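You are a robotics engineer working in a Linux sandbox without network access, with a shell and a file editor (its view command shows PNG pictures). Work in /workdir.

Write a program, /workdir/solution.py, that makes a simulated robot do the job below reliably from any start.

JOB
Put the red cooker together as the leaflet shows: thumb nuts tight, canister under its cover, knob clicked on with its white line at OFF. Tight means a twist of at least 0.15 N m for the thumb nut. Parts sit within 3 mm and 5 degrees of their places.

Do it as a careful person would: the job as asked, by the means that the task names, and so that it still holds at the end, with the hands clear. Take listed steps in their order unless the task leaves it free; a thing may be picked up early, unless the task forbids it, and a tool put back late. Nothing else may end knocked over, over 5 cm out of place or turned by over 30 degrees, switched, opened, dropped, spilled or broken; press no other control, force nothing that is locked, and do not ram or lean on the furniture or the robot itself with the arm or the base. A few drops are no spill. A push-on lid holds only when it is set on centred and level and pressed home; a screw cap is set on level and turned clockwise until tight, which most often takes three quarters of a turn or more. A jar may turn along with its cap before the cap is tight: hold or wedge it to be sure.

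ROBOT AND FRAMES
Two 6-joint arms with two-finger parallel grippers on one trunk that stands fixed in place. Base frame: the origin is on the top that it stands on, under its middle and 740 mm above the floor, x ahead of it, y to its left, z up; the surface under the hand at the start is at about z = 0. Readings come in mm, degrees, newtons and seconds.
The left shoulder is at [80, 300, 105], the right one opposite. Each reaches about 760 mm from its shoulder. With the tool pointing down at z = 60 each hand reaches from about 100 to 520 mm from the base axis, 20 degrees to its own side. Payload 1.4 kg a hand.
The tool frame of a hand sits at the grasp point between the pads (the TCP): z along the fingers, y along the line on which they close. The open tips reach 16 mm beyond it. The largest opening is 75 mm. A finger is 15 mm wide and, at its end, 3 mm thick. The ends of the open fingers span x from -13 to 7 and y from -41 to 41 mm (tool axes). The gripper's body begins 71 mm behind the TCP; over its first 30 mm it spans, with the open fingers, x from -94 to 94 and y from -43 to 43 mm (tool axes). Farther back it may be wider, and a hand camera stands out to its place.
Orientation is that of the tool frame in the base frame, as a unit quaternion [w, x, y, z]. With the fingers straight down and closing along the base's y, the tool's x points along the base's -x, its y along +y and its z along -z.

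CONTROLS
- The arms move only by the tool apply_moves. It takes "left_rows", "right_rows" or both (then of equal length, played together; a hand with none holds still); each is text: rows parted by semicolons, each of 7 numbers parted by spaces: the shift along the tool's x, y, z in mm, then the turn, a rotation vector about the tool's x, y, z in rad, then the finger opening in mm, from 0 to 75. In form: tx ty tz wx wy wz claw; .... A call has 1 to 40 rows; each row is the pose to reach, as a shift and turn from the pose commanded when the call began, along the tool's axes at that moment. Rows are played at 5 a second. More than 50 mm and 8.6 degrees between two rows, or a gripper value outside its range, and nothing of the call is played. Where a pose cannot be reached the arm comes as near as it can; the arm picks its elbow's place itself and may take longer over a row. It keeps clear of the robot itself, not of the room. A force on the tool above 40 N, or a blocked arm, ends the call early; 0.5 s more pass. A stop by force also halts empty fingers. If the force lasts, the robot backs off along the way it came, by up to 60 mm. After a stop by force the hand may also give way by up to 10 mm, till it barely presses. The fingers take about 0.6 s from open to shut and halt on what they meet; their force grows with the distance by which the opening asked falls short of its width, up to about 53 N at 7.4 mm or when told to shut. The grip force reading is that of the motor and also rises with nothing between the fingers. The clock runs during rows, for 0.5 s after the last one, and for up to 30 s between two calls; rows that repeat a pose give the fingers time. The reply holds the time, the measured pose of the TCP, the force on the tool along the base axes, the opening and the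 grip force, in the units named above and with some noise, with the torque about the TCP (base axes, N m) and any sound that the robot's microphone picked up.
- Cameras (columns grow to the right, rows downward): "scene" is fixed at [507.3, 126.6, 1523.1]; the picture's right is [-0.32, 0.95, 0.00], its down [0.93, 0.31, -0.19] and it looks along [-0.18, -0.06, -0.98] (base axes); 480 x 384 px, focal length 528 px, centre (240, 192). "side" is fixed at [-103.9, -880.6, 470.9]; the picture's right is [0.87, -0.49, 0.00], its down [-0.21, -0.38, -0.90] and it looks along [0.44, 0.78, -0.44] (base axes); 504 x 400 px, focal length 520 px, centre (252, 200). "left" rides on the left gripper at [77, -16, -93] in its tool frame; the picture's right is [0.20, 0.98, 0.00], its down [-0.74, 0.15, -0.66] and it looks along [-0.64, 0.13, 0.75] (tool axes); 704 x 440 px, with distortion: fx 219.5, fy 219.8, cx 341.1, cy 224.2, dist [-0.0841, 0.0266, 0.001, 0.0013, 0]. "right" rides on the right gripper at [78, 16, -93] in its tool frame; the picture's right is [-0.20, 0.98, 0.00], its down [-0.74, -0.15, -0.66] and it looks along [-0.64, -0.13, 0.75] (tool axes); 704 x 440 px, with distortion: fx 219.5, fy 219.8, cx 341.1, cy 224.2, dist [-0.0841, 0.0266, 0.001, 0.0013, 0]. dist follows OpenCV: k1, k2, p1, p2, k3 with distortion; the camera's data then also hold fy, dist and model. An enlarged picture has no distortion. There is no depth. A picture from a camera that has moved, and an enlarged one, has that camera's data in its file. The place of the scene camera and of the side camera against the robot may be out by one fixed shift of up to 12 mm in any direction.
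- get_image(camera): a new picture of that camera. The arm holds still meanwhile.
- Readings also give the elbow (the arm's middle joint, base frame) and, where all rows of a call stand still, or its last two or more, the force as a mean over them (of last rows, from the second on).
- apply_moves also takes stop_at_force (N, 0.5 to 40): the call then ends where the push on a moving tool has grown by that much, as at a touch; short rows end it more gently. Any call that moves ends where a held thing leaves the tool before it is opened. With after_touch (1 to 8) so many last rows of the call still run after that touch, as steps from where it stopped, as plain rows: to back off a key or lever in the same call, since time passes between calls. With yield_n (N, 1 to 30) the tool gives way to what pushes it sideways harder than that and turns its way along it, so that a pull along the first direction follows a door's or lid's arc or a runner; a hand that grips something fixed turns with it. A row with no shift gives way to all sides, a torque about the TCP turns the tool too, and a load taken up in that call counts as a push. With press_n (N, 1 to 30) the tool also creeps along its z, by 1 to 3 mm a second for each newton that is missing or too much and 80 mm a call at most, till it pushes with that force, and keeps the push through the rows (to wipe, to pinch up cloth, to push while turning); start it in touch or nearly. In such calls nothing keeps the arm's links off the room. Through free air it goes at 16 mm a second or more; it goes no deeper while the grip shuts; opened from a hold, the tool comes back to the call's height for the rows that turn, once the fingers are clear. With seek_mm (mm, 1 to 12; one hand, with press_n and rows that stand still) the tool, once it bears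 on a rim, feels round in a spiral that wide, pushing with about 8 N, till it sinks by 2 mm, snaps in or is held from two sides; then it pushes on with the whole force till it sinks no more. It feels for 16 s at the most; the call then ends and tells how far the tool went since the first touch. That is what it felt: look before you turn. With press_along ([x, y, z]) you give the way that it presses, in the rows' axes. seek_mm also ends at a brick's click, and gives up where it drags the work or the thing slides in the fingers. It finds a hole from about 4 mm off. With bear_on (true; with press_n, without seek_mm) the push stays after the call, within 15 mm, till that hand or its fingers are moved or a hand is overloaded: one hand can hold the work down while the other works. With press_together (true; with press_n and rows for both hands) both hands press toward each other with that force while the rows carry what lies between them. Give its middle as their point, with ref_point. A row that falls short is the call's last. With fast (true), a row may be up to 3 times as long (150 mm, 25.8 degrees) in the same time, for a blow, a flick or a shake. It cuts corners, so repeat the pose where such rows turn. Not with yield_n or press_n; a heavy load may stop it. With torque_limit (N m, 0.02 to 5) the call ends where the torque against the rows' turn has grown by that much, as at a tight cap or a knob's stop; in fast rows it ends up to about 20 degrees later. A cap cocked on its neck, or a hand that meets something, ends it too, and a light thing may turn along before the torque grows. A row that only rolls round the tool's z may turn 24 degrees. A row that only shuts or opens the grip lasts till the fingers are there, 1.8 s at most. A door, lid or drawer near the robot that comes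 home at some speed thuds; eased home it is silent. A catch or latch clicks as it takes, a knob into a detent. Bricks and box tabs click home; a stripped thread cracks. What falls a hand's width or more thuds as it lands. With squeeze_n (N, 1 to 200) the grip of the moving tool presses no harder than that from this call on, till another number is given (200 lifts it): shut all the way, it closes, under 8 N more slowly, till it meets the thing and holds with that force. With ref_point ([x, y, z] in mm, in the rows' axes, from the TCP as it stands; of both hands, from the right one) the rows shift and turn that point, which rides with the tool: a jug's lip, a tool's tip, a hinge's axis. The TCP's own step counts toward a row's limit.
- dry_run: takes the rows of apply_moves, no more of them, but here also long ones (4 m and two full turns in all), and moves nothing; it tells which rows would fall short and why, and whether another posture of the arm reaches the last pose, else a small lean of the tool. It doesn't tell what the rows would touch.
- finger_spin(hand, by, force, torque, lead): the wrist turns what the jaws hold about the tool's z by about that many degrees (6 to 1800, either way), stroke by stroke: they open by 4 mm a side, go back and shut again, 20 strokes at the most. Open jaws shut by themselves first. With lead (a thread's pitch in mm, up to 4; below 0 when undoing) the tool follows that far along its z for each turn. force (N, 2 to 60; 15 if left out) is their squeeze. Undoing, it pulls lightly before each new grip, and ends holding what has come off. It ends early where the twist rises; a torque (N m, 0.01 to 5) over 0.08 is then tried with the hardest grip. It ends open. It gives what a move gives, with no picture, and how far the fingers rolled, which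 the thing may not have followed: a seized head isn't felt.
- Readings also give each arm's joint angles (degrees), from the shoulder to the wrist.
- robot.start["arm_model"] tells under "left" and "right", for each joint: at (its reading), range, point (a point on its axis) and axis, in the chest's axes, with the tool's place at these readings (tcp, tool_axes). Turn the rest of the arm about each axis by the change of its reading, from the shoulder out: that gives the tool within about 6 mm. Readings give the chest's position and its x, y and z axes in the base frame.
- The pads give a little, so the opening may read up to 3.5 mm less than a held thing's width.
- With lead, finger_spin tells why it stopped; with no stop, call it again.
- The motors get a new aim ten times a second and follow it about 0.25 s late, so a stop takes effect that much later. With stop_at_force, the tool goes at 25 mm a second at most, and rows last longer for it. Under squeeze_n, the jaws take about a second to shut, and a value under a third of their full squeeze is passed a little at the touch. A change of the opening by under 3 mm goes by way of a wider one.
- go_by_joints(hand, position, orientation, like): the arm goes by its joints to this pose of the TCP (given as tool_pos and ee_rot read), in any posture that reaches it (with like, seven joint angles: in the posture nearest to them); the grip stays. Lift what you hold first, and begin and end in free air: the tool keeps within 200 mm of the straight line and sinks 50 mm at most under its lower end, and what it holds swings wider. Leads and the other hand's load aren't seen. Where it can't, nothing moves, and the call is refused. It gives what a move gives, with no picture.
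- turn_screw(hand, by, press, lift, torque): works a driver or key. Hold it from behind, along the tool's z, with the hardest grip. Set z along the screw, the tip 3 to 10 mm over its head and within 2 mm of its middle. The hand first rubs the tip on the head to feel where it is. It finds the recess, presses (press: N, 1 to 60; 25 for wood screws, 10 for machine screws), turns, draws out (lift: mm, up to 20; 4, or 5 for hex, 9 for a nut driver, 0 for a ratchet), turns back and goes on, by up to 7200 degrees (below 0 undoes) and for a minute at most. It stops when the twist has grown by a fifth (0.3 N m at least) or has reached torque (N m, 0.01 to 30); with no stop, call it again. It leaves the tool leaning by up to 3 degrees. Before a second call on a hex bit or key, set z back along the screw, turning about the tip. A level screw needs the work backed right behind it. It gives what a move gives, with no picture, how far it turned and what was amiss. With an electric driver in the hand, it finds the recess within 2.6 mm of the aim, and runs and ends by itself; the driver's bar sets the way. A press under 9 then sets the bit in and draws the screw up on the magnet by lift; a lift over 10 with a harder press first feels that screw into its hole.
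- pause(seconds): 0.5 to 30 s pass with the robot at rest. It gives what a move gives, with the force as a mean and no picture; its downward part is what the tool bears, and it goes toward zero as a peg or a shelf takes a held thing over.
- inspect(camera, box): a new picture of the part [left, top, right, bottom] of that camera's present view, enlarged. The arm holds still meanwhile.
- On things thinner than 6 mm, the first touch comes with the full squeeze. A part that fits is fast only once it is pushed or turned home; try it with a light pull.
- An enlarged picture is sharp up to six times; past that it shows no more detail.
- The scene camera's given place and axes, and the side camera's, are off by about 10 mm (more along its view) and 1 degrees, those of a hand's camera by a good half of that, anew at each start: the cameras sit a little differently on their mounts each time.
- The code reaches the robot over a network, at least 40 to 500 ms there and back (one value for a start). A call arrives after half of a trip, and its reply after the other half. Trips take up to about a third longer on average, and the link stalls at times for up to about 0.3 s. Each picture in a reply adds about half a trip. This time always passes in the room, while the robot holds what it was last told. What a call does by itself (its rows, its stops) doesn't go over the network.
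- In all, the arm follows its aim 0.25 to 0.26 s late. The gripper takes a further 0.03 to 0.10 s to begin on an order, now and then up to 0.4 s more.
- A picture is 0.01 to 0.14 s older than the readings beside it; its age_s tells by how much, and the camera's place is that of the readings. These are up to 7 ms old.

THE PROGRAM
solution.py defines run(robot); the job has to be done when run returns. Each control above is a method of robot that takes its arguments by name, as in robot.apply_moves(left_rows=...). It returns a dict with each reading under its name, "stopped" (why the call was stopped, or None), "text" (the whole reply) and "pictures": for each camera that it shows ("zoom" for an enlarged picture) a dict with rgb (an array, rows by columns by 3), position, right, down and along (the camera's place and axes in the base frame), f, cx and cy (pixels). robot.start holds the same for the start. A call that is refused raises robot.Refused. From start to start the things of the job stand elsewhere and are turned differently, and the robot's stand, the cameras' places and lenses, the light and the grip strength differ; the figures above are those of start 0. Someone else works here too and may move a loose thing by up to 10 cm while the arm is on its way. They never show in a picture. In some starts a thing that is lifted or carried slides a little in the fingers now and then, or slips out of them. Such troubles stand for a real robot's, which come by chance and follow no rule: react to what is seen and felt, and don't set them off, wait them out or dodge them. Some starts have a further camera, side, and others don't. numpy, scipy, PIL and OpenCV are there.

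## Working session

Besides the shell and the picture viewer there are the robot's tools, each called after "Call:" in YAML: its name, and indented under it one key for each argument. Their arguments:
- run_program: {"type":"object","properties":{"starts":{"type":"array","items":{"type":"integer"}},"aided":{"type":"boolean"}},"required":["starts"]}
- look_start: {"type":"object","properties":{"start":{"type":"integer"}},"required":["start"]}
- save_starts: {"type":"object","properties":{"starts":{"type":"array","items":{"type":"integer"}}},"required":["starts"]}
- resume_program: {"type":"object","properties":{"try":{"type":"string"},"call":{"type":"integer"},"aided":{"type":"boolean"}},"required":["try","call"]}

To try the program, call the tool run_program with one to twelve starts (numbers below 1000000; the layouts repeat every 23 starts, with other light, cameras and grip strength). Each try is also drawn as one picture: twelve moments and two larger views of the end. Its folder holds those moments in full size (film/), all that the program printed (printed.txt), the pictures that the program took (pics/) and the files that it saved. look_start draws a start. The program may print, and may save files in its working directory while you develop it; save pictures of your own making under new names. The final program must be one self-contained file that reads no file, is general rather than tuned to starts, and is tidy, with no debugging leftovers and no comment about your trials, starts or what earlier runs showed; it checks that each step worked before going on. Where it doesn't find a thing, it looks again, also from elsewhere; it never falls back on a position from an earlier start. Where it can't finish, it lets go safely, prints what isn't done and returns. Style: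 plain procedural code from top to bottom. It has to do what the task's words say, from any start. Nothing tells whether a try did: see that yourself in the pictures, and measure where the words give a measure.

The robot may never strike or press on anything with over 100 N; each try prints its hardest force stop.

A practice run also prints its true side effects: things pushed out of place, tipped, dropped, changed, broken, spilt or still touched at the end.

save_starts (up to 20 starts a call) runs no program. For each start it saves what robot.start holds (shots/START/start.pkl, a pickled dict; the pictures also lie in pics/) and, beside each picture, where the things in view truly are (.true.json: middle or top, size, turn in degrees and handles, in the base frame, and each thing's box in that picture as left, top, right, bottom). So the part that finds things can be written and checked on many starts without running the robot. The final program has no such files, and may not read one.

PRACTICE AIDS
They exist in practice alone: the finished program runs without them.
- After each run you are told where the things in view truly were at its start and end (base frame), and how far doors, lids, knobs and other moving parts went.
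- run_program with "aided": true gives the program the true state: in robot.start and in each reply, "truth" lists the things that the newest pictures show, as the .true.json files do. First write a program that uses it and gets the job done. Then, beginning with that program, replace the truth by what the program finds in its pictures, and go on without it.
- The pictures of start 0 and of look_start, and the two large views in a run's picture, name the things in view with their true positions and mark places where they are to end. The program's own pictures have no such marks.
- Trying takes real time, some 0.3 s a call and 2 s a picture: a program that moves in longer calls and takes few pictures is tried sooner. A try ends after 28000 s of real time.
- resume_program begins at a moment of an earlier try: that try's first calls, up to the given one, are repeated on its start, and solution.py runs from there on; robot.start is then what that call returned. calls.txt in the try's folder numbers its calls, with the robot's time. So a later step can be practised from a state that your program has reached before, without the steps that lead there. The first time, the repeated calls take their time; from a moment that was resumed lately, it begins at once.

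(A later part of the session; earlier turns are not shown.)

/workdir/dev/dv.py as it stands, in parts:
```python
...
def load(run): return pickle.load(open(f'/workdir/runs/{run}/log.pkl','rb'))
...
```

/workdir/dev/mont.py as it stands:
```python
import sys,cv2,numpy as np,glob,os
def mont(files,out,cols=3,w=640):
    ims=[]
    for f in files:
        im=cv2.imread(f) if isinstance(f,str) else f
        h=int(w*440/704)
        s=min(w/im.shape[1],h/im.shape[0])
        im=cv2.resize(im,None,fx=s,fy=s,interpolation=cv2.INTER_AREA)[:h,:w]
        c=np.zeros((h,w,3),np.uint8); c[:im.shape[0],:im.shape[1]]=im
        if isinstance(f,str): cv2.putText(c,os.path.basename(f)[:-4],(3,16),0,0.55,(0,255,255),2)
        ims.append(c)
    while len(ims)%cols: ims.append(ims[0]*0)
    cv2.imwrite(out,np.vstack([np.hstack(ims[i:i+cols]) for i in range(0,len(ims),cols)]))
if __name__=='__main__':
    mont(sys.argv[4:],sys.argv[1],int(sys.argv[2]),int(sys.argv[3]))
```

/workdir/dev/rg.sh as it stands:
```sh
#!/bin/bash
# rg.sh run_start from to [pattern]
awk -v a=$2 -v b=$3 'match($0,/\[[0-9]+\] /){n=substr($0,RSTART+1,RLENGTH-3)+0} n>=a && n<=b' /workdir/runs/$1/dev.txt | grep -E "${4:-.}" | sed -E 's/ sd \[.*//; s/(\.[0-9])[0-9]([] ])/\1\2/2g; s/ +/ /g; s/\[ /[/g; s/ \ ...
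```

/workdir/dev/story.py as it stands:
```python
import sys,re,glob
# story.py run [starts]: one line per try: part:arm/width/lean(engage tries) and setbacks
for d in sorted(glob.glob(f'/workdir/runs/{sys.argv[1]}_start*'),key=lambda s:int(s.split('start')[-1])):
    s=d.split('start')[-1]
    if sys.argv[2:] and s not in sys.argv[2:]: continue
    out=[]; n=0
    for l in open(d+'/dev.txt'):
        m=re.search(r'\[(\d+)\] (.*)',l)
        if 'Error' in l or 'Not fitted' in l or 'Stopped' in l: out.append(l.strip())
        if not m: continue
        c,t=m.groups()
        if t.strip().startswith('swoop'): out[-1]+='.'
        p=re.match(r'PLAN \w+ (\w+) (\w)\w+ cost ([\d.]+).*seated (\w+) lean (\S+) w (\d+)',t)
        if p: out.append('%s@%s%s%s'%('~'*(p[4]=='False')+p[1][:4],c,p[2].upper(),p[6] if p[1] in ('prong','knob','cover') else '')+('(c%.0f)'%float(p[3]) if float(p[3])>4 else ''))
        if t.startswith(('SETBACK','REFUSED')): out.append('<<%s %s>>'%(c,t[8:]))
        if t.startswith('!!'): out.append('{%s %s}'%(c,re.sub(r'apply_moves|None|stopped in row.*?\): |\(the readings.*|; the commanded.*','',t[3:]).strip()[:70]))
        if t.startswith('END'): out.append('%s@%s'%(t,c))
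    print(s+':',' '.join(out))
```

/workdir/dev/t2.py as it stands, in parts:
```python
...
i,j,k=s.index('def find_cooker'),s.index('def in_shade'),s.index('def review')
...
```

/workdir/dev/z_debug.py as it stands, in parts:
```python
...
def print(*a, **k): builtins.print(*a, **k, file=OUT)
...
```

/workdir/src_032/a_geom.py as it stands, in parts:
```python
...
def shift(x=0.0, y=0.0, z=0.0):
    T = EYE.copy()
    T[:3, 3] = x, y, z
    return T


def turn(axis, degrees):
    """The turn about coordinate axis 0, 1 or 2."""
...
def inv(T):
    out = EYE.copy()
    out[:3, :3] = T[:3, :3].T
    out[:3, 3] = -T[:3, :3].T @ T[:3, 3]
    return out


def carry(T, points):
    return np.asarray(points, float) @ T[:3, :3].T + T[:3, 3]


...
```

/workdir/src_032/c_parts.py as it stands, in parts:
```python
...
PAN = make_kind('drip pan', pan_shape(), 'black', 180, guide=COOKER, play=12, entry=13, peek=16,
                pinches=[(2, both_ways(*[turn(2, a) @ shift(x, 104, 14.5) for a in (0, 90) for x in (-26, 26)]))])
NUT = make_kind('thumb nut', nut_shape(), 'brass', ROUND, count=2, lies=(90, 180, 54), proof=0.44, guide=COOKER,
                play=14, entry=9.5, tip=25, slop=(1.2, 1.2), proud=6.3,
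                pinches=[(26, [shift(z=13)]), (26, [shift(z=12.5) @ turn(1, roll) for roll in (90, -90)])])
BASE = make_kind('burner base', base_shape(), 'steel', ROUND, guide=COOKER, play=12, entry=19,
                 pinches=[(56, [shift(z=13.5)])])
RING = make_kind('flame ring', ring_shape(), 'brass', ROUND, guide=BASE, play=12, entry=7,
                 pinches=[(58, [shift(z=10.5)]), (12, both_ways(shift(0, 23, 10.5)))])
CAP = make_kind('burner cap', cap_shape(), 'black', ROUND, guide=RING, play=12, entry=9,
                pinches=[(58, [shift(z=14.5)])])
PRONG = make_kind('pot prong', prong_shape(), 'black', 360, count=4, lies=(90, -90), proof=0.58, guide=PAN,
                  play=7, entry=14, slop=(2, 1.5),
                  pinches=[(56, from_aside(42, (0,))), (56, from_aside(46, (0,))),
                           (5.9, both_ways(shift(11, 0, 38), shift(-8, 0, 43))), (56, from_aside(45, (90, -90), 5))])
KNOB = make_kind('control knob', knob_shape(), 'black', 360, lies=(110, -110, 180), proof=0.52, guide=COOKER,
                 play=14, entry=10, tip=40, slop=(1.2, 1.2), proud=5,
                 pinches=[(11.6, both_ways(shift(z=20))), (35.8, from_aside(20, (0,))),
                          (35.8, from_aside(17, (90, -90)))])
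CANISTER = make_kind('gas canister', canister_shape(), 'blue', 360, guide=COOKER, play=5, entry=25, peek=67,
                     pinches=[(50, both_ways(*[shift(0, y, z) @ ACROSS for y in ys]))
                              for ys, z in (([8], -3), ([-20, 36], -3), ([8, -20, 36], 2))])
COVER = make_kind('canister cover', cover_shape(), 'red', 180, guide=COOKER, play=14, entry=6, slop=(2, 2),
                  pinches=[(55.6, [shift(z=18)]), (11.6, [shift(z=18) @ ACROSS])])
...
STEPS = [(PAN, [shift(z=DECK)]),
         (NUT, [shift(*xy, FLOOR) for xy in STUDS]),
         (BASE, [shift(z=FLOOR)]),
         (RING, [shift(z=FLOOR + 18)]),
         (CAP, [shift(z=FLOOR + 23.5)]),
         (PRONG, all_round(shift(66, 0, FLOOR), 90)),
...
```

```bash
cd /workdir && python3 dev/story.py 035 2>&1 | grep -o "^[0-9]*:\|<<[^>]*>>\|{[^}]*}" | grep -v snap | tr '\n' ' ' | sed 's/ \([0-9]*:\)/\n\1/g'; echo; cd dev; cat > p57.py <<'EOF'
from dv import *
KN = {'drip pan': PAN, 'thumb nut': NUT, 'burner base': BASE, 'flame ring': RING, 'burner cap': CAP, 'pot prong': PRONG, 'control knob': KNOB, 'blue gas canister': CANISTER, 'canister cover': COVER}
for d in sorted(sum([glob.glob('/workdir/runs/%s_*'%r) for r in sys.argv[1:]],[])):
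    L=pickle.load(open(d+'/log.pkl','rb')); tr=[e[3]['truth'] for e in L if e[3].get('truth')]
    last={}
    for ts in tr:
        for n in {t['name'] for t in ts}:
            if any(t['name']=='red cooker' for t in ts): last[n]=([t for t in ts if t['name']==n],[t for t in ts if t['name']=='red cooker'][0])
    o=[]
    for n in ('drip pan','control knob','blue gas canister','canister cover'):
        if n not in last: continue
        ts,c=last[n]; k=KN[n]; C=shift(*c['centre'][:2])@turn(2,c['yaw'])@shift(-46.3)
        seat=[s for kk,s in STEPS if kk is k][0][0]
        o.append('%s %s'%(n.split()[-1],(carry(inv(C@seat),ts[0]['centre'])-k.middle)[:2].round(1)))
    print(d[-12:],*o)
print(ts[0])
EOF
python3 p57.py 030 031 035; W=200 ./rg.sh 035_start169 850 940 'off_seat|edge_over|sink|PLAN|sits' | cut -c1-200 | tail -32
```

```text
154:
162: <<274 the thumb nut is not in the fingers>> {276 the held thing left the tool}
164: {203 the held thing left the tool} <<203 the right arm was held up>>
168:
169: <<140 the thumb nut does not lie as it seemed to>> <<622 the control knob does not lie as it seemed to>>
173: <<128 the thumb nut does not lie as it seemed to>>
174:
178: {256 the held thing left the tool} <<256 the right arm was held up>> <<268 the thumb nut does not lie as it seemed to>>
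189:
211: {714 the force on the tool passed its limit at 40 N}
216: {429 left hand out of reach, approached as far as the arm can: row 4 (row 4} <<429 the left arm was held up>>
218: 
030_start100 pan [-0.2 -0.7] knob [-1.  -0.1] canister [-0.5  0.3] cover [ 0.2 -1.1]
030_start115 pan [-0.7 -0.6] knob [-1.4 -1.2] canister [-0.6  4.5] cover [-0.5 -0.8]
030_start116 pan [0.3 0. ] knob [0.3 1. ] canister [-0.5  4.5] cover [-0.5  2.3]
030_start122 pan [-1.7 -0.7] knob [-0.4  0.9] canister [-0.6  4.5] cover [-0.6  2.2]
030_start126 pan [-1.7  1.5] knob [-1.4  0. ] canister [-0.7  4.7] cover [-0.7  0.5]
030_start129 pan [-0.7  0.2] knob [-0.1 -0. ] canister [-0.1  5.5] cover [-0.   1.3]
030_start133 pan [-0.7 -0.8] knob [-1.1 -0.1] canister [0.  1.5] cover [-1.   0.3]
030_start135 pan [-0.7  1. ] knob [-0.7  0. ] canister [-0.5  4.5] cover [0.5 1.3]
030_start136 pan [-259.7   58.3] knob [334.6  -9.8] canister [133.6  34.3] cover [236.6  29.2]
/030_start55 pan [-1.8 -1.3] knob [-0.9  0. ] canister [-1.4  1.7] cover [-1.4 -0.6]
/030_start94 pan [-0.7 -1.2] knob [-0.3  1. ] canister [-1.   2.6] cover [0.1 2.3]
/030_start97 pan [-2.   0.9] knob [-1.2 -0.3] canister [-1.1  2.2] cover [-1.8  1. ]
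031_start136 pan [ 0.3 -2. ] knob [-0.7  0. ] canister [-0.5  4.5] cover [-0.5  0.3]
031_start141 pan [-0.9 -0.7] knob [-0.9  1. ] canister [-1.   4.8] cover [-1.   0.6]
031_start142 pan [-1.9  1.6] knob [-1.   0.6] canister [-0.5  5.4] cover [-0.5  1.2]
031_start144 pan [-0.8 -0.5] knob [-0.4 -0. ] canister [-0.7  4.7] cover [-0.7  1.5]
031_start148 pan [ 0.3 -0.2] knob [-0.3  0. ] canister [-0.9  4.6] cover [ 0.  -0.7]
031_start150 pan [-0.7  0.2] knob [-0.1  1. ] canister [-1.   3.5] cover [-0.   0.3]
031_start151 pan [1.1 0.1] knob [0.7 1.5] canister [-0.   6.5] cover [0.1 2.2]
031_start153 pan [ 0.2 -0.6] knob [-1.4  0. ] canister [-0.7  4.7] cover [0.3 0.4]
031_start154 pan [-343.9  126.8] knob [328.5  81.1] canister [125.9  47.1] cover [228.6  52.3]
031_start155 pan [-0.9 -0.1] knob [-1.2  0.4] canister [-0.9  5.4] cover [-0.9  1.2]
031_start157 pan [-1.7 -0.8] knob [-1.  -1.1] canister [-0.   2.5] cover [-0.  -0.7]
031_start160 pan [0.3 1. ] knob [0.3 1. ] canister [-0.5  5.5] cover [-1.5  2.3]
035_start154 pan [-0.8  0.5] knob [-0.7 -0.3] canister [0.1 2.5] cover [0.  0.2]
035_start162 pan [ 0.3 -0.2] knob [-0.3  0. ] canister [0.  3.6] cover [1.1 1.3]
035_start164 pan [ 0.1 -0.8] knob [-0.9  1. ] canister [-0.9  5.8] cover [-0.1 -0.5]
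035_start168 pan [-1.7  0.3] knob [-0.4  0.9] canister [-1.5  2.4] cover [-0.6  2.2]
035_start169 pan [-0.2 -0.7] knob [-1.3 -1. ] canister [-0.1 -1.9] cover [-0.1 -2. ]
035_start173 pan [-0.7  1. ] knob [-1.7  0. ] canister [-0.5  4.5] cover [-0.5  0.3]
035_start174 pan [-0.8 -1.1] knob [-0.2  0.5] canister [0.1 4.5] cover [ 0.3 -0.8]
035_start178 pan [ 0.2 -0.2] knob [0.  0.6] canister [-0.5  5.4] cover [-0.4  0.2]
035_start189 pan [-0.1 -0.3] knob [-1.2 -0.3] canister [-1.2  1.2] cover [-1.1 -1.1]
035_start211 pan [-1.7 -1.4] knob [-0.9 -0.4] canister [-0.5  4.4] cover [-0.5  1.2]
035_start216 pan [ 0.3 -0.4] knob [-0.8  1. ] canister [-1.4  2.7] cover [-0.3  0.4]
035_start218 pan [-1.8 -0.5] knob [-0.4  1. ] canister [-0.7  4.7] cover [0.3 1.4]
{'name': 'canister cover', 'centre': [433.0, 25.0, 79.0], 'size': [94.0, 182.0, 26.0], 'yaw': -87.0, 'tilt': 0, 'foot_top_z': [66.0, 92.0]}
[853] sink left 8.2 [-0.7, -1.7, 20.8] [-0.66 0.3]
[855] PLAN gas canister left cost 1.9 from [129.34 -79.5 25.2] tilt 0 to [443.0 95.1 41.] seated True lean 5 w 50 t=3581 cpu=492
[870] sink left -0.2 [0.0, 0.6, 2.9] [-1.12 -1.3]
[883] sink left -0.3 [7.2, -3.2, -0.4] [-0.63 0.1]
[885] edge_over [-0.43 -0.2 -0.7]
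[890] sink left 1.2 [3.9, -4.2, 7.8] [-0.47 0.0]
[892] off_seat [1.73 2.4 0.5] [-0.1 -1.7 1.6 -0.5 0.0 0.1] [([443.0, 94.0, 42.0], 18.0, 8)]
[896] sits 0.42 d [-0.6 0.7 1.3] a [-0.6 -0. -0.1]
[896] sits 0.65 d [0.1 -1.6 1.7] a [0.2 -3.1 -0.0]
[896] off_seat [1.7 1.99 0.2] [-0.4 -1.6 1.7 0.2 -3.1 -0.0] [([443.0, 93.0, 41.0], 18.0, 18)]
[896] PLAN canister cover right cost 3.9 from [452.7 -312.2 -1.98] tilt 0 to [443.6 97.2 66.] seated True lean 30 w 55.6 t=3674 cpu=510
[899] PLAN canister cover right cost 3.9 from [439.48 -300.9 3.8] tilt 0 to [443.6 97.2 66.] seated True lean 30 w 55.6 t=3687 cpu=512
[908] sink left 0.3 [-1.2, -0.8, 2.2] [0.43 0.2]
[928] sink left 2.9 [5.1, 8.9, 7.3] [0.71 -0.1]
[931] off_seat [0.71 2.3 0.8] [0.7 0.4 1.0 0.4 -0.7 -0.2] [([442.0, 96.0, 80.0], -162.0, 0)]
[936] sits 0.77 d [0.8 0.5 0.9] a [0.1 -0.7 0.2]
[936] sits 0.77 d [0.9 0.5 0.9] a [0.1 -0.9 0.3]
[936] off_seat [0.89 1.8 0.8] [0.9 0.2 0.9 0.1 -0.7 0.2] [([442.0, 96.0, 79.0], -162.0, 0)]
```

```bash
cd /workdir; ls; wc -l src/*; cat src/j_job.py
```

```text
build.sh
dev
pics
runs
shots
solution.py
src
src_027
src_029
src_030
src_031
src_031pre
src_032
start0
tmp
  210 src/a_geom.py
  122 src/b_fit.py
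  164 src/c_parts.py
  109 src/d_arm.py
  125 src/e_room.py
  220 src/f_move.py
  217 src/g_look.py
  240 src/h_survey.py
  183 src/i_plan.py
  550 src/j_job.py
 2140 total


# ---------------------------------------------------------------- close looks

TILTS = [turn(2, a) @ turn(0, 16) @ turn(2, -a) for a in range(0, 360, 60)]


def level(T, kind):
    """The pose set upright about the part's middle."""
    return shift(*carry(T, kind.middle)) @ turn(2, yaw_of(T)) @ shift(*-kind.middle)


def unrolled(T):
    """A canister's pose, rolled about its axis until its z points up as far as it can."""
    return T @ turn(1, np.degrees(np.arctan2(T[2, 0], T[2, 2])))


def viewpoint(arm, kind, T, grip, height):
    """Joint angles from which to look at a part: over its grip, but aside where it would show edge-on."""
    return hover(arm, T @ grip @ shift(y=-40 * arm.side * on_edge(kind, T) * abs(grip[1, 1])), height)


def likely_poses(kind, T):
    """Poses in which a part may lie that was roughly seen at pose T, and how far to trust them."""
    centre = shift(*kind.middle)
    may_lean = (kind.radius < 50 or over_cooker(T[:3, 3])) and not on_edge(kind, T)
    swings = [EYE] + [D for D in TILTS if may_lean] + [turn(2, a) for a in (-8, -3, 3, 8) if kind.period != ROUND]
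    swings += [shift(x, y) for x in (-20, 0, 20) for y in (-20, -9, 9, 20) if kind.radius > 50]
    poses = [T @ centre @ D @ inv(centre) for D in swings] + [shift(z=h) @ T for h in (-20, -13, -6, 6, 13, 20)]
    poses += [pose @ centre @ turn(2, 180) @ inv(centre) for pose in poses if kind.period == 360]
    return poses, stiffness(20, 8 if may_lean else (2, 2, 8))


def look_at(arm, thing, widely=False):
    """Find a thing's pose with a hand's camera, close to where it is thought to be or else more widely."""
    kind = thing.kind
    if thing.place is not None or (widely and over_cooker(thing.T[:3, 3])):
        look_at_cooker(arm, shift(*carry(inv(cell.cooker.T), thing.T[:3, 3])), 10 if widely else 5, thing)
    if thing.place is not None:
        return
    if widely:
        reach, (guesses, trust) = max(20, 0.35 * kind.radius), likely_poses(kind, thing.T)
    else:
        reach, guesses, trust = 7, [thing.T], stiffness(2, 1) if on_edge(kind, thing.T) else stiffness(5, 8)
    view = snap(arm, carry(thing.T, kind.corners), reach + 4)
    m, behind = showing(kind, thing.T), [t for t in (cell.cooker, *mounted()) if t is not thing]
    fit = sight(view, m, guesses, reach, trust, behind, keep=len(guesses) // 3 + 2)
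    if kind is CANISTER:
        fit.T = unrolled(fit.T)
    if tilt_of(fit.T) < 25 and not on_edge(kind, thing.T):
        upright = sight(view, m, [level(fit.T, kind)], 2, stiffness(5, (0.7, 0.7, 5)), behind, keep=1)
        fit = upright if upright.score > fit.score - 0.05 else fit
    if fit.score > (0.38 if widely else 0.3):
        thing.T = by_holes(view, fit.T, behind) if kind is PAN and widely else fit.T
    elif widely:
        review(arm, thing)
        raise Setback(f'the {kind.name} does not lie as it seemed to')
    else:
        look_at(arm, thing, widely=True)


def holds(arm):
    return max(arm.width - 5, 1.2) < finger_gap(arm) < arm.width + 3


def look_in_hand(arm, also=np.zeros((0, 3))):
    """Find how the held thing lies in the fingers. Gives the picture, which also takes in the further points.

    The farther it would have slid or swung, the more clearly the picture has to say so.
    """
    kind, pads, behind = arm.held.kind, tool(arm) @ shift(z=9.5), [cell.cooker, *mounted()]
    if not holds(arm):
        raise Setback(f'the {kind.name} is not in the fingers')
    was, pinched = tool(arm) @ arm.steady_grip, tool(arm) @ arm.first_grip
    view = snap(arm, np.r_[carry(was, kind.corners), also], 10)
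    depth = 16 - carry(arm.first_grip, kind.corners)[:, 2].min()
    sunk = [shift(z=-drop) @ pinched for drop in np.arange(0, np.clip(depth - 1, 1, 21), 5)]
    swung = [pads @ turn(1, a) @ inv(pads) @ was for a in (0, -5, 5, -12, 12)]
    m = showing(kind, was) if over_cooker(was[:3, 3]) and arm.width > 50 else kind.shape
    kept = sight(view, m, [was], 1, stiffness(0.6, 0.5), behind, keep=0)

    def credit(fit):
        mm, degrees = norm(carry(fit.T, kind.middle) - carry(was, kind.middle)), angle_of(inv(was) @ fit.T)
        doubt = 0.04 + min(mm / 150, 0.08) + min(degrees / 40, 0.2)
        return fit.score if fit is kept else fit.score * min(fit.length / (0.9 * kept.length + 1), 1) - doubt

    fit = max(kept, sight(view, m, [was] + sunk, 8, stiffness(3, 1.5), behind),
              sight(view, m, swung, 8, stiffness(3, 4), behind), key=credit)
    if fit.score < (0.15 if kind.paint == 'black' else 0.25):
        arm.grip = arm.steady_grip = arm.first_grip
        raise Setback(f'the {kind.name} does not lie in the fingers as it should')
    arm.grip = inv(tool(arm)) @ (was @ unrolled(inv(was) @ fit.T) if kind is CANISTER else fit.T)
    if fit is not kept or fit.score > arm.steady_score:
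        arm.steady_grip, arm.steady_score = arm.grip, fit.score
    return view


def in_pan(points):
    return abs(points[..., :2]).max(-1) < 106


def look_at_cooker(arm, seat, reach, screen):
    """Find the cooker's pose as this arm has it in its present posture, past the thing that screens the seat."""
    m = assembly()
    broad = screen.kind is PAN or screen.kind is COVER
    if screen.kind.radius < 50:
        m = portion(m, lambda points: in_pan(points) == in_pan(seat[:3, 3]))
    view = snap(arm, carry(cell.cooker.T, m.points), 5)
    depth = 1.5 if broad else reach / 2
    guesses = [cell.cooker.T @ seat @ shift(z=h) for h in (0, -depth, depth)]
    fit = sight(view, moved(m, inv(seat)), guesses, reach, stiffness((reach, reach, depth), (0.5, 0.5, 1)), [screen])
    if 0 < fit.score < 0.25:
        raise Setback('the cooker is not where it was')
    set_cooker(fit.T @ inv(seat))


def look_at_seat(arm, seat, reach):
    """Find the held thing and the cooker, and then, close up, the very feature that is to take the thing."""
    thing, kind = arm.held, arm.held.kind
    look_at_cooker(arm, seat, reach, thing)
    view = look_in_hand(arm, carry(cell.cooker.T @ seat, kind.corners))
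    if kind.radius < 50:
        guide = next(t for t in (cell.cooker, *mounted()) if t.kind is kind.guide)
        m = moved(guide.kind.shape, inv(cell.cooker.T @ seat) @ guide.T)
        m = portion(m, lambda points: norm(points[:, :2]) < kind.radius)
        behind = [t for t in (thing, *mounted()) if t is not guide]
        near, far = [sight(view, m, [cell.cooker.T @ seat], mm, stiffness((mm, mm, 0.05), 0.02), behind, keep)
                     for mm, keep in ((1.2, 0), (4, 2))]
        set_cooker((far if guide.kind is PAN and far.score > near.score + 0.1 else near).T @ inv(seat))


def off_seat(kind, T, seat):
    """How far a part at pose T is from its seat: sideways, upward at its highest corner, and in degrees."""
    D = inv(cell.cooker.T @ seat) @ T
    twist = 0 if kind.period == ROUND else wrap(yaw_of(D), kind.period)
    D = unrolled(D) if kind is CANISTER else D
    aside, up = (carry(D, kind.middle) - kind.middle)[:2], (carry(D, kind.corners) - kind.corners)[:, 2]
    return np.array([norm(aside), up.max(), np.hypot(twist, tilt_of(D))])


def entered(kind, T, seat):
    """Whether a part at pose T has gone into its seat, or as far onto its peg as it goes freely.

    The canister has play along its bay and so has to be nearer.
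    """
    limits = 2 if kind is CANISTER else 5, kind.proud + 1.1 if kind.proud else 0.55 * kind.entry, 6
    return (off_seat(kind, T, seat) < limits).all()


def sits(arm, thing, seat):
    """Whether a hand's camera shows the thing in its seat."""
    kind = thing.kind
    thing.T = cell.cooker.T @ seat
    look_at_cooker(arm, seat, 5, thing)
    thing.T = cell.cooker.T @ seat
    view = snap(arm, carry(thing.T, kind.corners), 12)
    m, behind = showing(kind, thing.T), [cell.cooker, *mounted()]
    home = sight(view, m, [thing.T], 1, stiffness(1, 0.5), behind, keep=0)
    astray = sight(view, m, [thing.T @ shift(z=h) for h in (0, kind.entry / 2, kind.entry)], 6, stiffness(5, 6), behind)
    fit = astray if astray.score * min(astray.length / (home.length + 1), 1) > home.score + 0.1 else home
    thing.T = fit.T
    limits = (5.5 if kind is PAN or kind is PRONG else 3 + kind.radius / 100,
              min(0.6 * kind.entry, 2 + kind.radius / 20), 4 if kind is KNOB else 8)
    return fit.score > 0.25 and (off_seat(kind, thing.T, seat) < limits).all()


# ---------------------------------------------------------------- picking up and putting down

def sink(arm, goal, step, push, steer=False):
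    """Lower the tool onto a pose in steps, until it is there or bears on something and lags by push mm.

    Gives the height that is left.
    """
    height = left = tool(arm)[2, 3] - goal[2, 3]
    bears = False
    while left > 0.6 and left - height < (push if bears else 3 * push):
        height = height - 2 if left - height > 2 else max(height - step, min(height - 2, 0))
        miss = glide(arm, shift(z=height) @ goal, 4)
        stalls = left - height + miss[2] < 0.6 and (push_on(arm) > 4 or not steer)
        bears, left = stalls or push_on(arm) > 9, height - miss[2]
        if steer and miss[2] > -2:
            make_up(arm, miss * [0.7, 0.7, 0])
    return left


def rise(arm, height):
    """Go straight up, as far as the joints allow."""
    start = tool(arm)
    follow(arm, [above(arm, start, h) for h in np.linspace(0, height, int(height / 5) + 2)[1:]], 10)


def grasp(plan):
    arm, thing, kind = plan.arm, plan.thing, plan.thing.kind
    depth = carry(thing.T, kind.corners)[:, 2].max() - carry(thing.T @ plan.grip, [0, 0, 16])[2]
    for again in False, True:
        was, near = thing.T, above(arm, thing.T @ plan.grip, min(depth, 20) + 8)
        if on_edge(kind, was) and not again:
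            travel(arm, near)
        settle(arm, pose_at(arm, near))
        look_at(arm, thing)
        if angle_of(inv(was) @ thing.T) > 30:
            raise Setback(f'the {kind.name} lies otherwise than it seemed')
        if norm((thing.T - was)[:2, 3]) < 6:
            break
    if sink(arm, thing.T @ plan.grip, 8, 4, steer=True) > 5:
        raise Setback(f'the fingers do not get round the {kind.name}')
    arm.width = plan.width
    set_gap(arm, 0, squeeze_n=200)
    if not holds(arm):
        raise Setback(f'the fingers missed the {kind.name}')
    grip = inv(tool(arm)) @ thing.T
    pinch = grip @ plan.grip
    squared = shift(pinch[0, 3], 0, pinch[2, 3]) @ swing(pinch[:3, 1], EYE[1, :3]) @ shift(*-pinch[:3, 3]) @ grip
    arm.grip = arm.steady_grip = arm.first_grip = squared
    arm.held, arm.steady_score, thing.place, thing.looks = thing, 0.0, None, 0


def lift(arm):
    rise(arm, lift_of(arm.held.kind, arm.held.T) + 15)
    look_in_hand(arm)


def best_spin(plan):
    """Which of the ways to set the held thing at the plan's end suits the hand best."""
    arm = plan.arm
    for grip in inv(arm.grip), plan.grip:
        cost, end = put_costs(arm, plan.thing, plan.end, plan.seated, (plan.tipped @ grip)[None], np.array([arm.width]))
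        if cost[0] < np.inf:
            return inv(plan.end) @ end[0]
    raise Setback(f'there is no room to put the {plan.thing.kind.name} down')


def let_go(arm):
    thing = arm.held
    thing.T = tool(arm) @ arm.grip
    set_gap(arm, arm.width + thing.kind.play)
    arm.held = None


def set_down(plan, by_sight=True):
    arm = plan.arm
    end = plan.end @ best_spin(plan) @ plan.tipped
    travel(arm, hover(arm, end @ inv(arm.grip), 34))
    if by_sight:
        look_in_hand(arm)
    goal = end @ inv(arm.grip)
    settle(arm, shift(z=16) @ goal)
    sink(arm, shift(z=-12) @ goal, 4, 3.5)
    let_go(arm)
    rise(arm, 40)


# ---------------------------------------------------------------- fitting a part

TIGHT = 0.24
NUDGES = np.array([(0, 0), (0, 0), (0, -1), (0, 1), (0, 0), (-1, 0), (1, 0), (0, -2), (0, 2),
                   (-1, 1), (1, -1), (-1, -1), (1, 1), (-2, 0), (2, 0)])


def engage(arm, seat):
    """Lower the held thing into its seat. Where it stays on the rim, lift it and try again, allowing for how it missed.

    Further tries are nudged aside, first along the camera's view, where it measures worst. The canister goes down
    a little forward, till its end is past the stop behind it.
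    """
    thing, kind = arm.held, arm.held.kind
    bias, forward = np.zeros(2), np.array([0, -4 * (kind is CANISTER)])

    def goal(height, aside=(0, 0)):
        return cell.cooker.T @ seat @ shift(*aside, height) @ inv(arm.grip)

    if kind is PAN:
        inward = unit((cell.cooker.T - goal(0))[:2, 3])
        travel(arm, hover(arm, shift(*55 * inward) @ goal(0), 50))
    else:
        travel(arm, hover(arm, goal(0), kind.peek + 16))
    look_at_seat(arm, seat, 10)
    for nudge in (NUDGES if abs(arm.grip[0, 1]) > 0.5 else NUDGES[:, ::-1]) * kind.slop:
        hand_at_seat = placed_balls(seat @ inv(arm.grip), hand_balls(arm.side, arm.width))
        if clearance(hand_at_seat, bundle(assembly().hulls)) < -6:
            raise Setback(f'the {kind.name} has slid too far in the fingers')
        settle(arm, pose_at(arm, above(arm, goal(0), kind.peek)))
        look_at_seat(arm, seat, 3)
        swoop(arm, goal(kind.entry + 2.5, nudge - bias + forward), 0.45 if kind.radius < 50 else 0.7)
        if forward.any():
            sink(arm, goal(16, nudge - bias + forward), 6, 3.5)
            edge_over(arm, goal(17, nudge - bias))
        sink(arm, goal(kind.proud - 2, nudge - bias), 6, 3.5)
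        unloaded = cell.cooker.T
        look_at_cooker(arm, seat, 4, thing)
        look_in_hand(arm)
        if entered(kind, tool(arm) @ arm.grip, seat):
            return
        if off_seat(kind, tool(arm) @ arm.grip, seat)[2] < 7:
            bias += 0.5 * np.clip((inv(cell.cooker.T @ seat) @ tool(arm) @ arm.grip)[:2, 3] - nudge, -3, 3)
        set_cooker(unloaded)
        rise(arm, kind.peek - 4)
    raise Setback(f'the {kind.name} does not go into its place')


def twist_on(arm):
    """The torque with which the work holds against a clockwise turn."""
    return cell.reply[arm.name + '_moment'][2]


def stroke_range(arm, nut, seat, grip):
    """The angles about the stud, from the first to the last, through which the hand can turn a nut with ease."""
    packed = obstacles(without=[nut])

    def cost(a):
        T = cell.cooker.T @ seat @ turn(2, a) @ grip
        return strain(arm, T, 8) if crowding(arm, T, 26 + NUT.play, packed) < np.inf else np.inf

    first = last = 0
    while first - last < 150 and min(cost(first + 15), cost(last - 15)) < (7 if first - last < 60 else 2):
        first, last = (first + 15, last) if cost(first + 15) < cost(last - 15) else (first, last - 15)
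    return first, min(last, first - 30)


def screw(arm, seat, grip):
    """Run the held nut down its stud, stroke by stroke with a light grip, and tighten it with a hard one."""
    nut, upright = arm.held, cell.cooker.T @ seat
    first, last = stroke_range(arm, nut, seat, grip)
    centres = {a: (tool(arm) @ arm.grip)[:3, 3] for a in (first, last)}

    def pose(a):
        centre = centres[last] + (centres[first] - centres[last]) * (a - last) / (first - last)
        return shift(*centre - upright[:3, 3]) @ upright @ turn(2, a)

    def sweep(a, b, gap, wait, hold=grip, **options):
        arm.gap = gap
        way = [pose(c) @ hold for c in [a] * wait + list(np.linspace(a, b, int(abs(b - a) / 15.1) + 2)[1:]) + [b]]
        if not follow(arm, joints_at(arm, np.array(way)), 11, **options):
            raise Setback(f'the {arm.name} arm was held up')
        return way[-1][:3, 3] - tool(arm)[:3, 3]

    def find_centre(a):
        nut.T = pose(a)
        look_at(arm, nut)
        centres[a] = middle_of(nut) - NUT.middle

    nut.T, arm.held = tool(arm) @ arm.grip, None
    sweep(0, last, 0, 0, inv(arm.grip), squeeze_n=18)
    idle, wide = [0.08], arm.width + NUT.play
    for stroke in range(int(360 * (NUT.proud + 3) / (first - last)) + 4):
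        if stroke % 4 == 0:
            set_gap(arm, wide)
            find_centre(last)
        miss = sweep(last, first, wide, 3)
        make_up(arm, 0.8 * miss)
        if stroke % 4 == 0:
            find_centre(first)
        if stroke % 4 == 0 or norm(miss) > 2:
            sweep(first, first, wide, 0)
        sweep(first, first - 2.5, 0, 3, squeeze_n=200)
        if not holds(arm):
            raise Setback('the fingers missed the thumb nut')
        a, twists = first - 2.5, [twist_on(arm) - np.median(idle)]
        while 0.08 < twists[-1] < TIGHT and len(twists) < 14:
            sweep(a, a - 1.2, 0, 0)
            a -= 1.2
            twists.append(twist_on(arm) - np.median(idle))
        if twists[-1] >= TIGHT or (len(twists) == 14 and np.median(twists[7:]) > 0.18):
            set_gap(arm, wide)
            return
        idle.append(min(twist_on(arm), 0.16))
        sweep(a, last, 0, 0, squeeze_n=18)
    raise Setback('the thumb nut does not come tight')


def click_on(arm):
    """Press the held knob down its spindle until it snaps in, and let go of it."""
    start, arm.held.T, arm.held = tool(arm), tool(arm) @ arm.grip, None
    for depth in range(3, 19, 3):
        glide(arm, shift(z=-depth) @ start, 3)
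        if 'snap' in cell.reply['text'] or push_on(arm) > 22:
            break
    glide(arm, tool(arm))
    set_gap(arm, arm.width + KNOB.play)


def insert(plan):
    """Fit the held thing, let go of it and see that it sits as it should."""
    arm, thing, kind = plan.arm, plan.thing, plan.thing.kind
    if plan.begun and kind.proud:
        seat = min(plan.seat @ kind.spins, key=lambda T: angle_of(inv(cell.cooker.T @ T) @ thing.T))
    else:
        lift(arm)
        seat = plan.seat @ best_spin(plan)
        engage(arm, seat)
    if kind is NUT:
        screw(arm, seat, plan.grip)
    elif kind is KNOB:
        click_on(arm)
    else:
        let_go(arm)
    rise(arm, 45 if kind is CANISTER else 28)
    thing.T = cell.cooker.T @ seat
    if kind is PRONG:
        travel(arm, viewpoint(arm, kind, thing.T, plan.grip, 45))
    if not sits(arm, thing, seat):
        raise Setback(f'the {kind.name} does not sit in its place')
    thing.place = seat


def as_planned(plan, seats):
    """Whether a loose thing lies about as the plan has it. With each look, more leeway is given."""
    thing = plan.thing
    thing.looks += 1
    if not plan.begun and any(entered(thing.kind, thing.T, seat) and not holder_of(thing.kind, seat) for seat in seats):
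        return False
    change = inv(plan.start) @ thing.T
    return norm(change[:3, 3]) < 8 + 4 * thing.looks and angle_of(change) < 5 + 3 * thing.looks


def move_part(kind, seats):
    """Take one part to its seat, or to a better place on the way there, unless a close look upsets the plan."""
    set_cooker(shift(*cell.cooker.T[:2, 3]) @ turn(2, yaw_of(cell.cooker.T)))
    if not loose(kind):
        raise Setback(f'no {kind.name} is to be seen')
    plan = plan_step(kind, seats)
    if plan.cost == np.inf:
        cell.berth = max(cell.berth - 4, -5)
        for thing in loose(kind):
            examine(thing)
        raise Setback(f'no hand can bring the {kind.name} to its place')
    arm, thing = plan.arm, plan.thing
    thing.T = plan.start
    park(other(arm))
    arm.gap = wide_gap(kind, thing.T, plan.width)
    travel(arm, viewpoint(arm, kind, thing.T, plan.grip, 55))
    look_at(arm, thing, widely=True)
    plan.begun = plan.seated and entered(kind, thing.T, plan.seat)
    if plan.begun and not kind.proud and sits(arm, thing, plan.seat):
        thing.place = plan.seat
    elif thing.place is not None or as_planned(plan, seats):
        grasp(plan)
        if plan.seated:
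            insert(plan)
        else:
            lift(arm)
            set_down(plan)


def stow(arm):
    """Set down what a hand still holds: where it came from, on the free spot that suits it best, or else just below."""
    thing, kind, grips = arm.held, arm.held.kind, inv(arm.grip)[None]
    spots = [T for rest in kind.rests for T in free_spots(thing, rest)]
    spots.sort(key=lambda T: grip_costs(arm, kind, T, grips, 15)[0][0])
    spots = [thing.T] * (kind is not PRONG) + spots[:20]
    costs = [put_costs(arm, thing, T, False, grips, np.r_[arm.width])[0][0] + 3 * (T is not thing.T) for T in spots]
    if min(costs, default=np.inf) < np.inf:
        plan = Record(arm=arm, thing=thing, end=spots[np.argmin(costs)], tipped=EYE, grip=grips[0], seated=False)
        set_down(plan, by_sight=False)
    else:
        sink(arm, shift(z=-tool(arm)[2, 3]) @ tool(arm), 6, 3.5)
        let_go(arm)
        rise(arm, 40)


def clear_hands():
    """Empty both hands and lift them clear."""
    ask('pause', seconds=1)
    for arm in cell.arms:
        if arm.held and not holds(arm):
            forget(arm.held)
            arm.held = None
        if arm.held:
            rise(arm, 30)
            stow(arm)
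        elif tool(arm)[2, 2] < -0.3:
            set_gap(arm, max(arm.gap, finger_gap(arm) + 8))
            rise(arm, 40)


def do_step(kind, seats):
    """Fill the seats. After a setback, clear the hands and look round anew."""
    upset, cell.berth = False, BERTH
    for _ in range(5 * len(seats) + 6):
        try:
            if upset:
                clear_hands()
            if upset or missing(kind):
                survey([kind])
            upset = False
            move_part(kind, seats)
        except Setback as setback:
            print(f'Setback: {setback}.')
            upset = True
            for arm in cell.arms:
                arm.failures.append(tool(arm))
        if all(holder_of(kind, seat) for seat in seats):
            return True
    return False


def wake(robot):
    cell.robot, cell.lenses = robot, robot.start['pictures']
    cell.arms = [make_arm('left', 1), make_arm('right', -1)]
    cell.things, cell.doubted, cell.fixtures, cell.cooker = [], [], [], None
    cell.berth, cell.random = BERTH, np.random.default_rng(0)
    cell.bare = np.zeros(PLAN.shape[:2], bool)
    cell.scene = cell.given_scene = make_view(cell.lenses['scene']).T
    take_readings(robot.start)
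    for arm in cell.arms:
        arm.given_mount = inv(read_pose(robot.start, arm)) @ make_view(cell.lenses[arm.name]).T
        arm.mount = arm.seen_mount = arm.given_mount
        start_afresh(arm)


def get_bearings():
    """Find the cooker, and calibrate the cameras and arms against it."""
    find_cooker()
    view = cooker_picture(30)
    sightings = [(view, sight(view, COOKER.shape, [cell.cooker.T], 8, stiffness(25, 1.5)))]
    for arm in cell.arms[::-1]:
        park(other(arm))
        sightings = calibrate(arm, sightings)
    park(cell.arms[0])
    find_leaflet()


def take_stock():
    """Find the parts, and note the stands that hold the prongs and the canister."""
    survey(PARTS, closely=False)
    cell.fixtures = [hulls_at(solid(rect(-8, 32, -7, 7), -8, 16), t.T)[0] for t in loose(PRONG) if on_edge(PRONG, t.T)]
    cell.fixtures += [hulls_at(solid(rect(-28, 28, -55, 55), -37, -12), t.T)[0] for t in loose(CANISTER)]


def persist(action):
    """Do something, again if need be. False if it never works out."""
    for _ in range(4):
        try:
            action()
            return True
        except Setback as setback:
            print(f'Setback: {setback}.')
    return False


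def run(robot):
    wake(robot)
    todo = list(STEPS)
    if persist(get_bearings) and persist(take_stock):
        while todo and do_step(*todo[0]):
            todo.pop(0)
    if todo:
        persist(clear_hands)
    persist(park_both)
    print('Not fitted: ' + ', '.join(kind.name for kind, _ in todo) + '.' if todo else 'The cooker is put together.')
```

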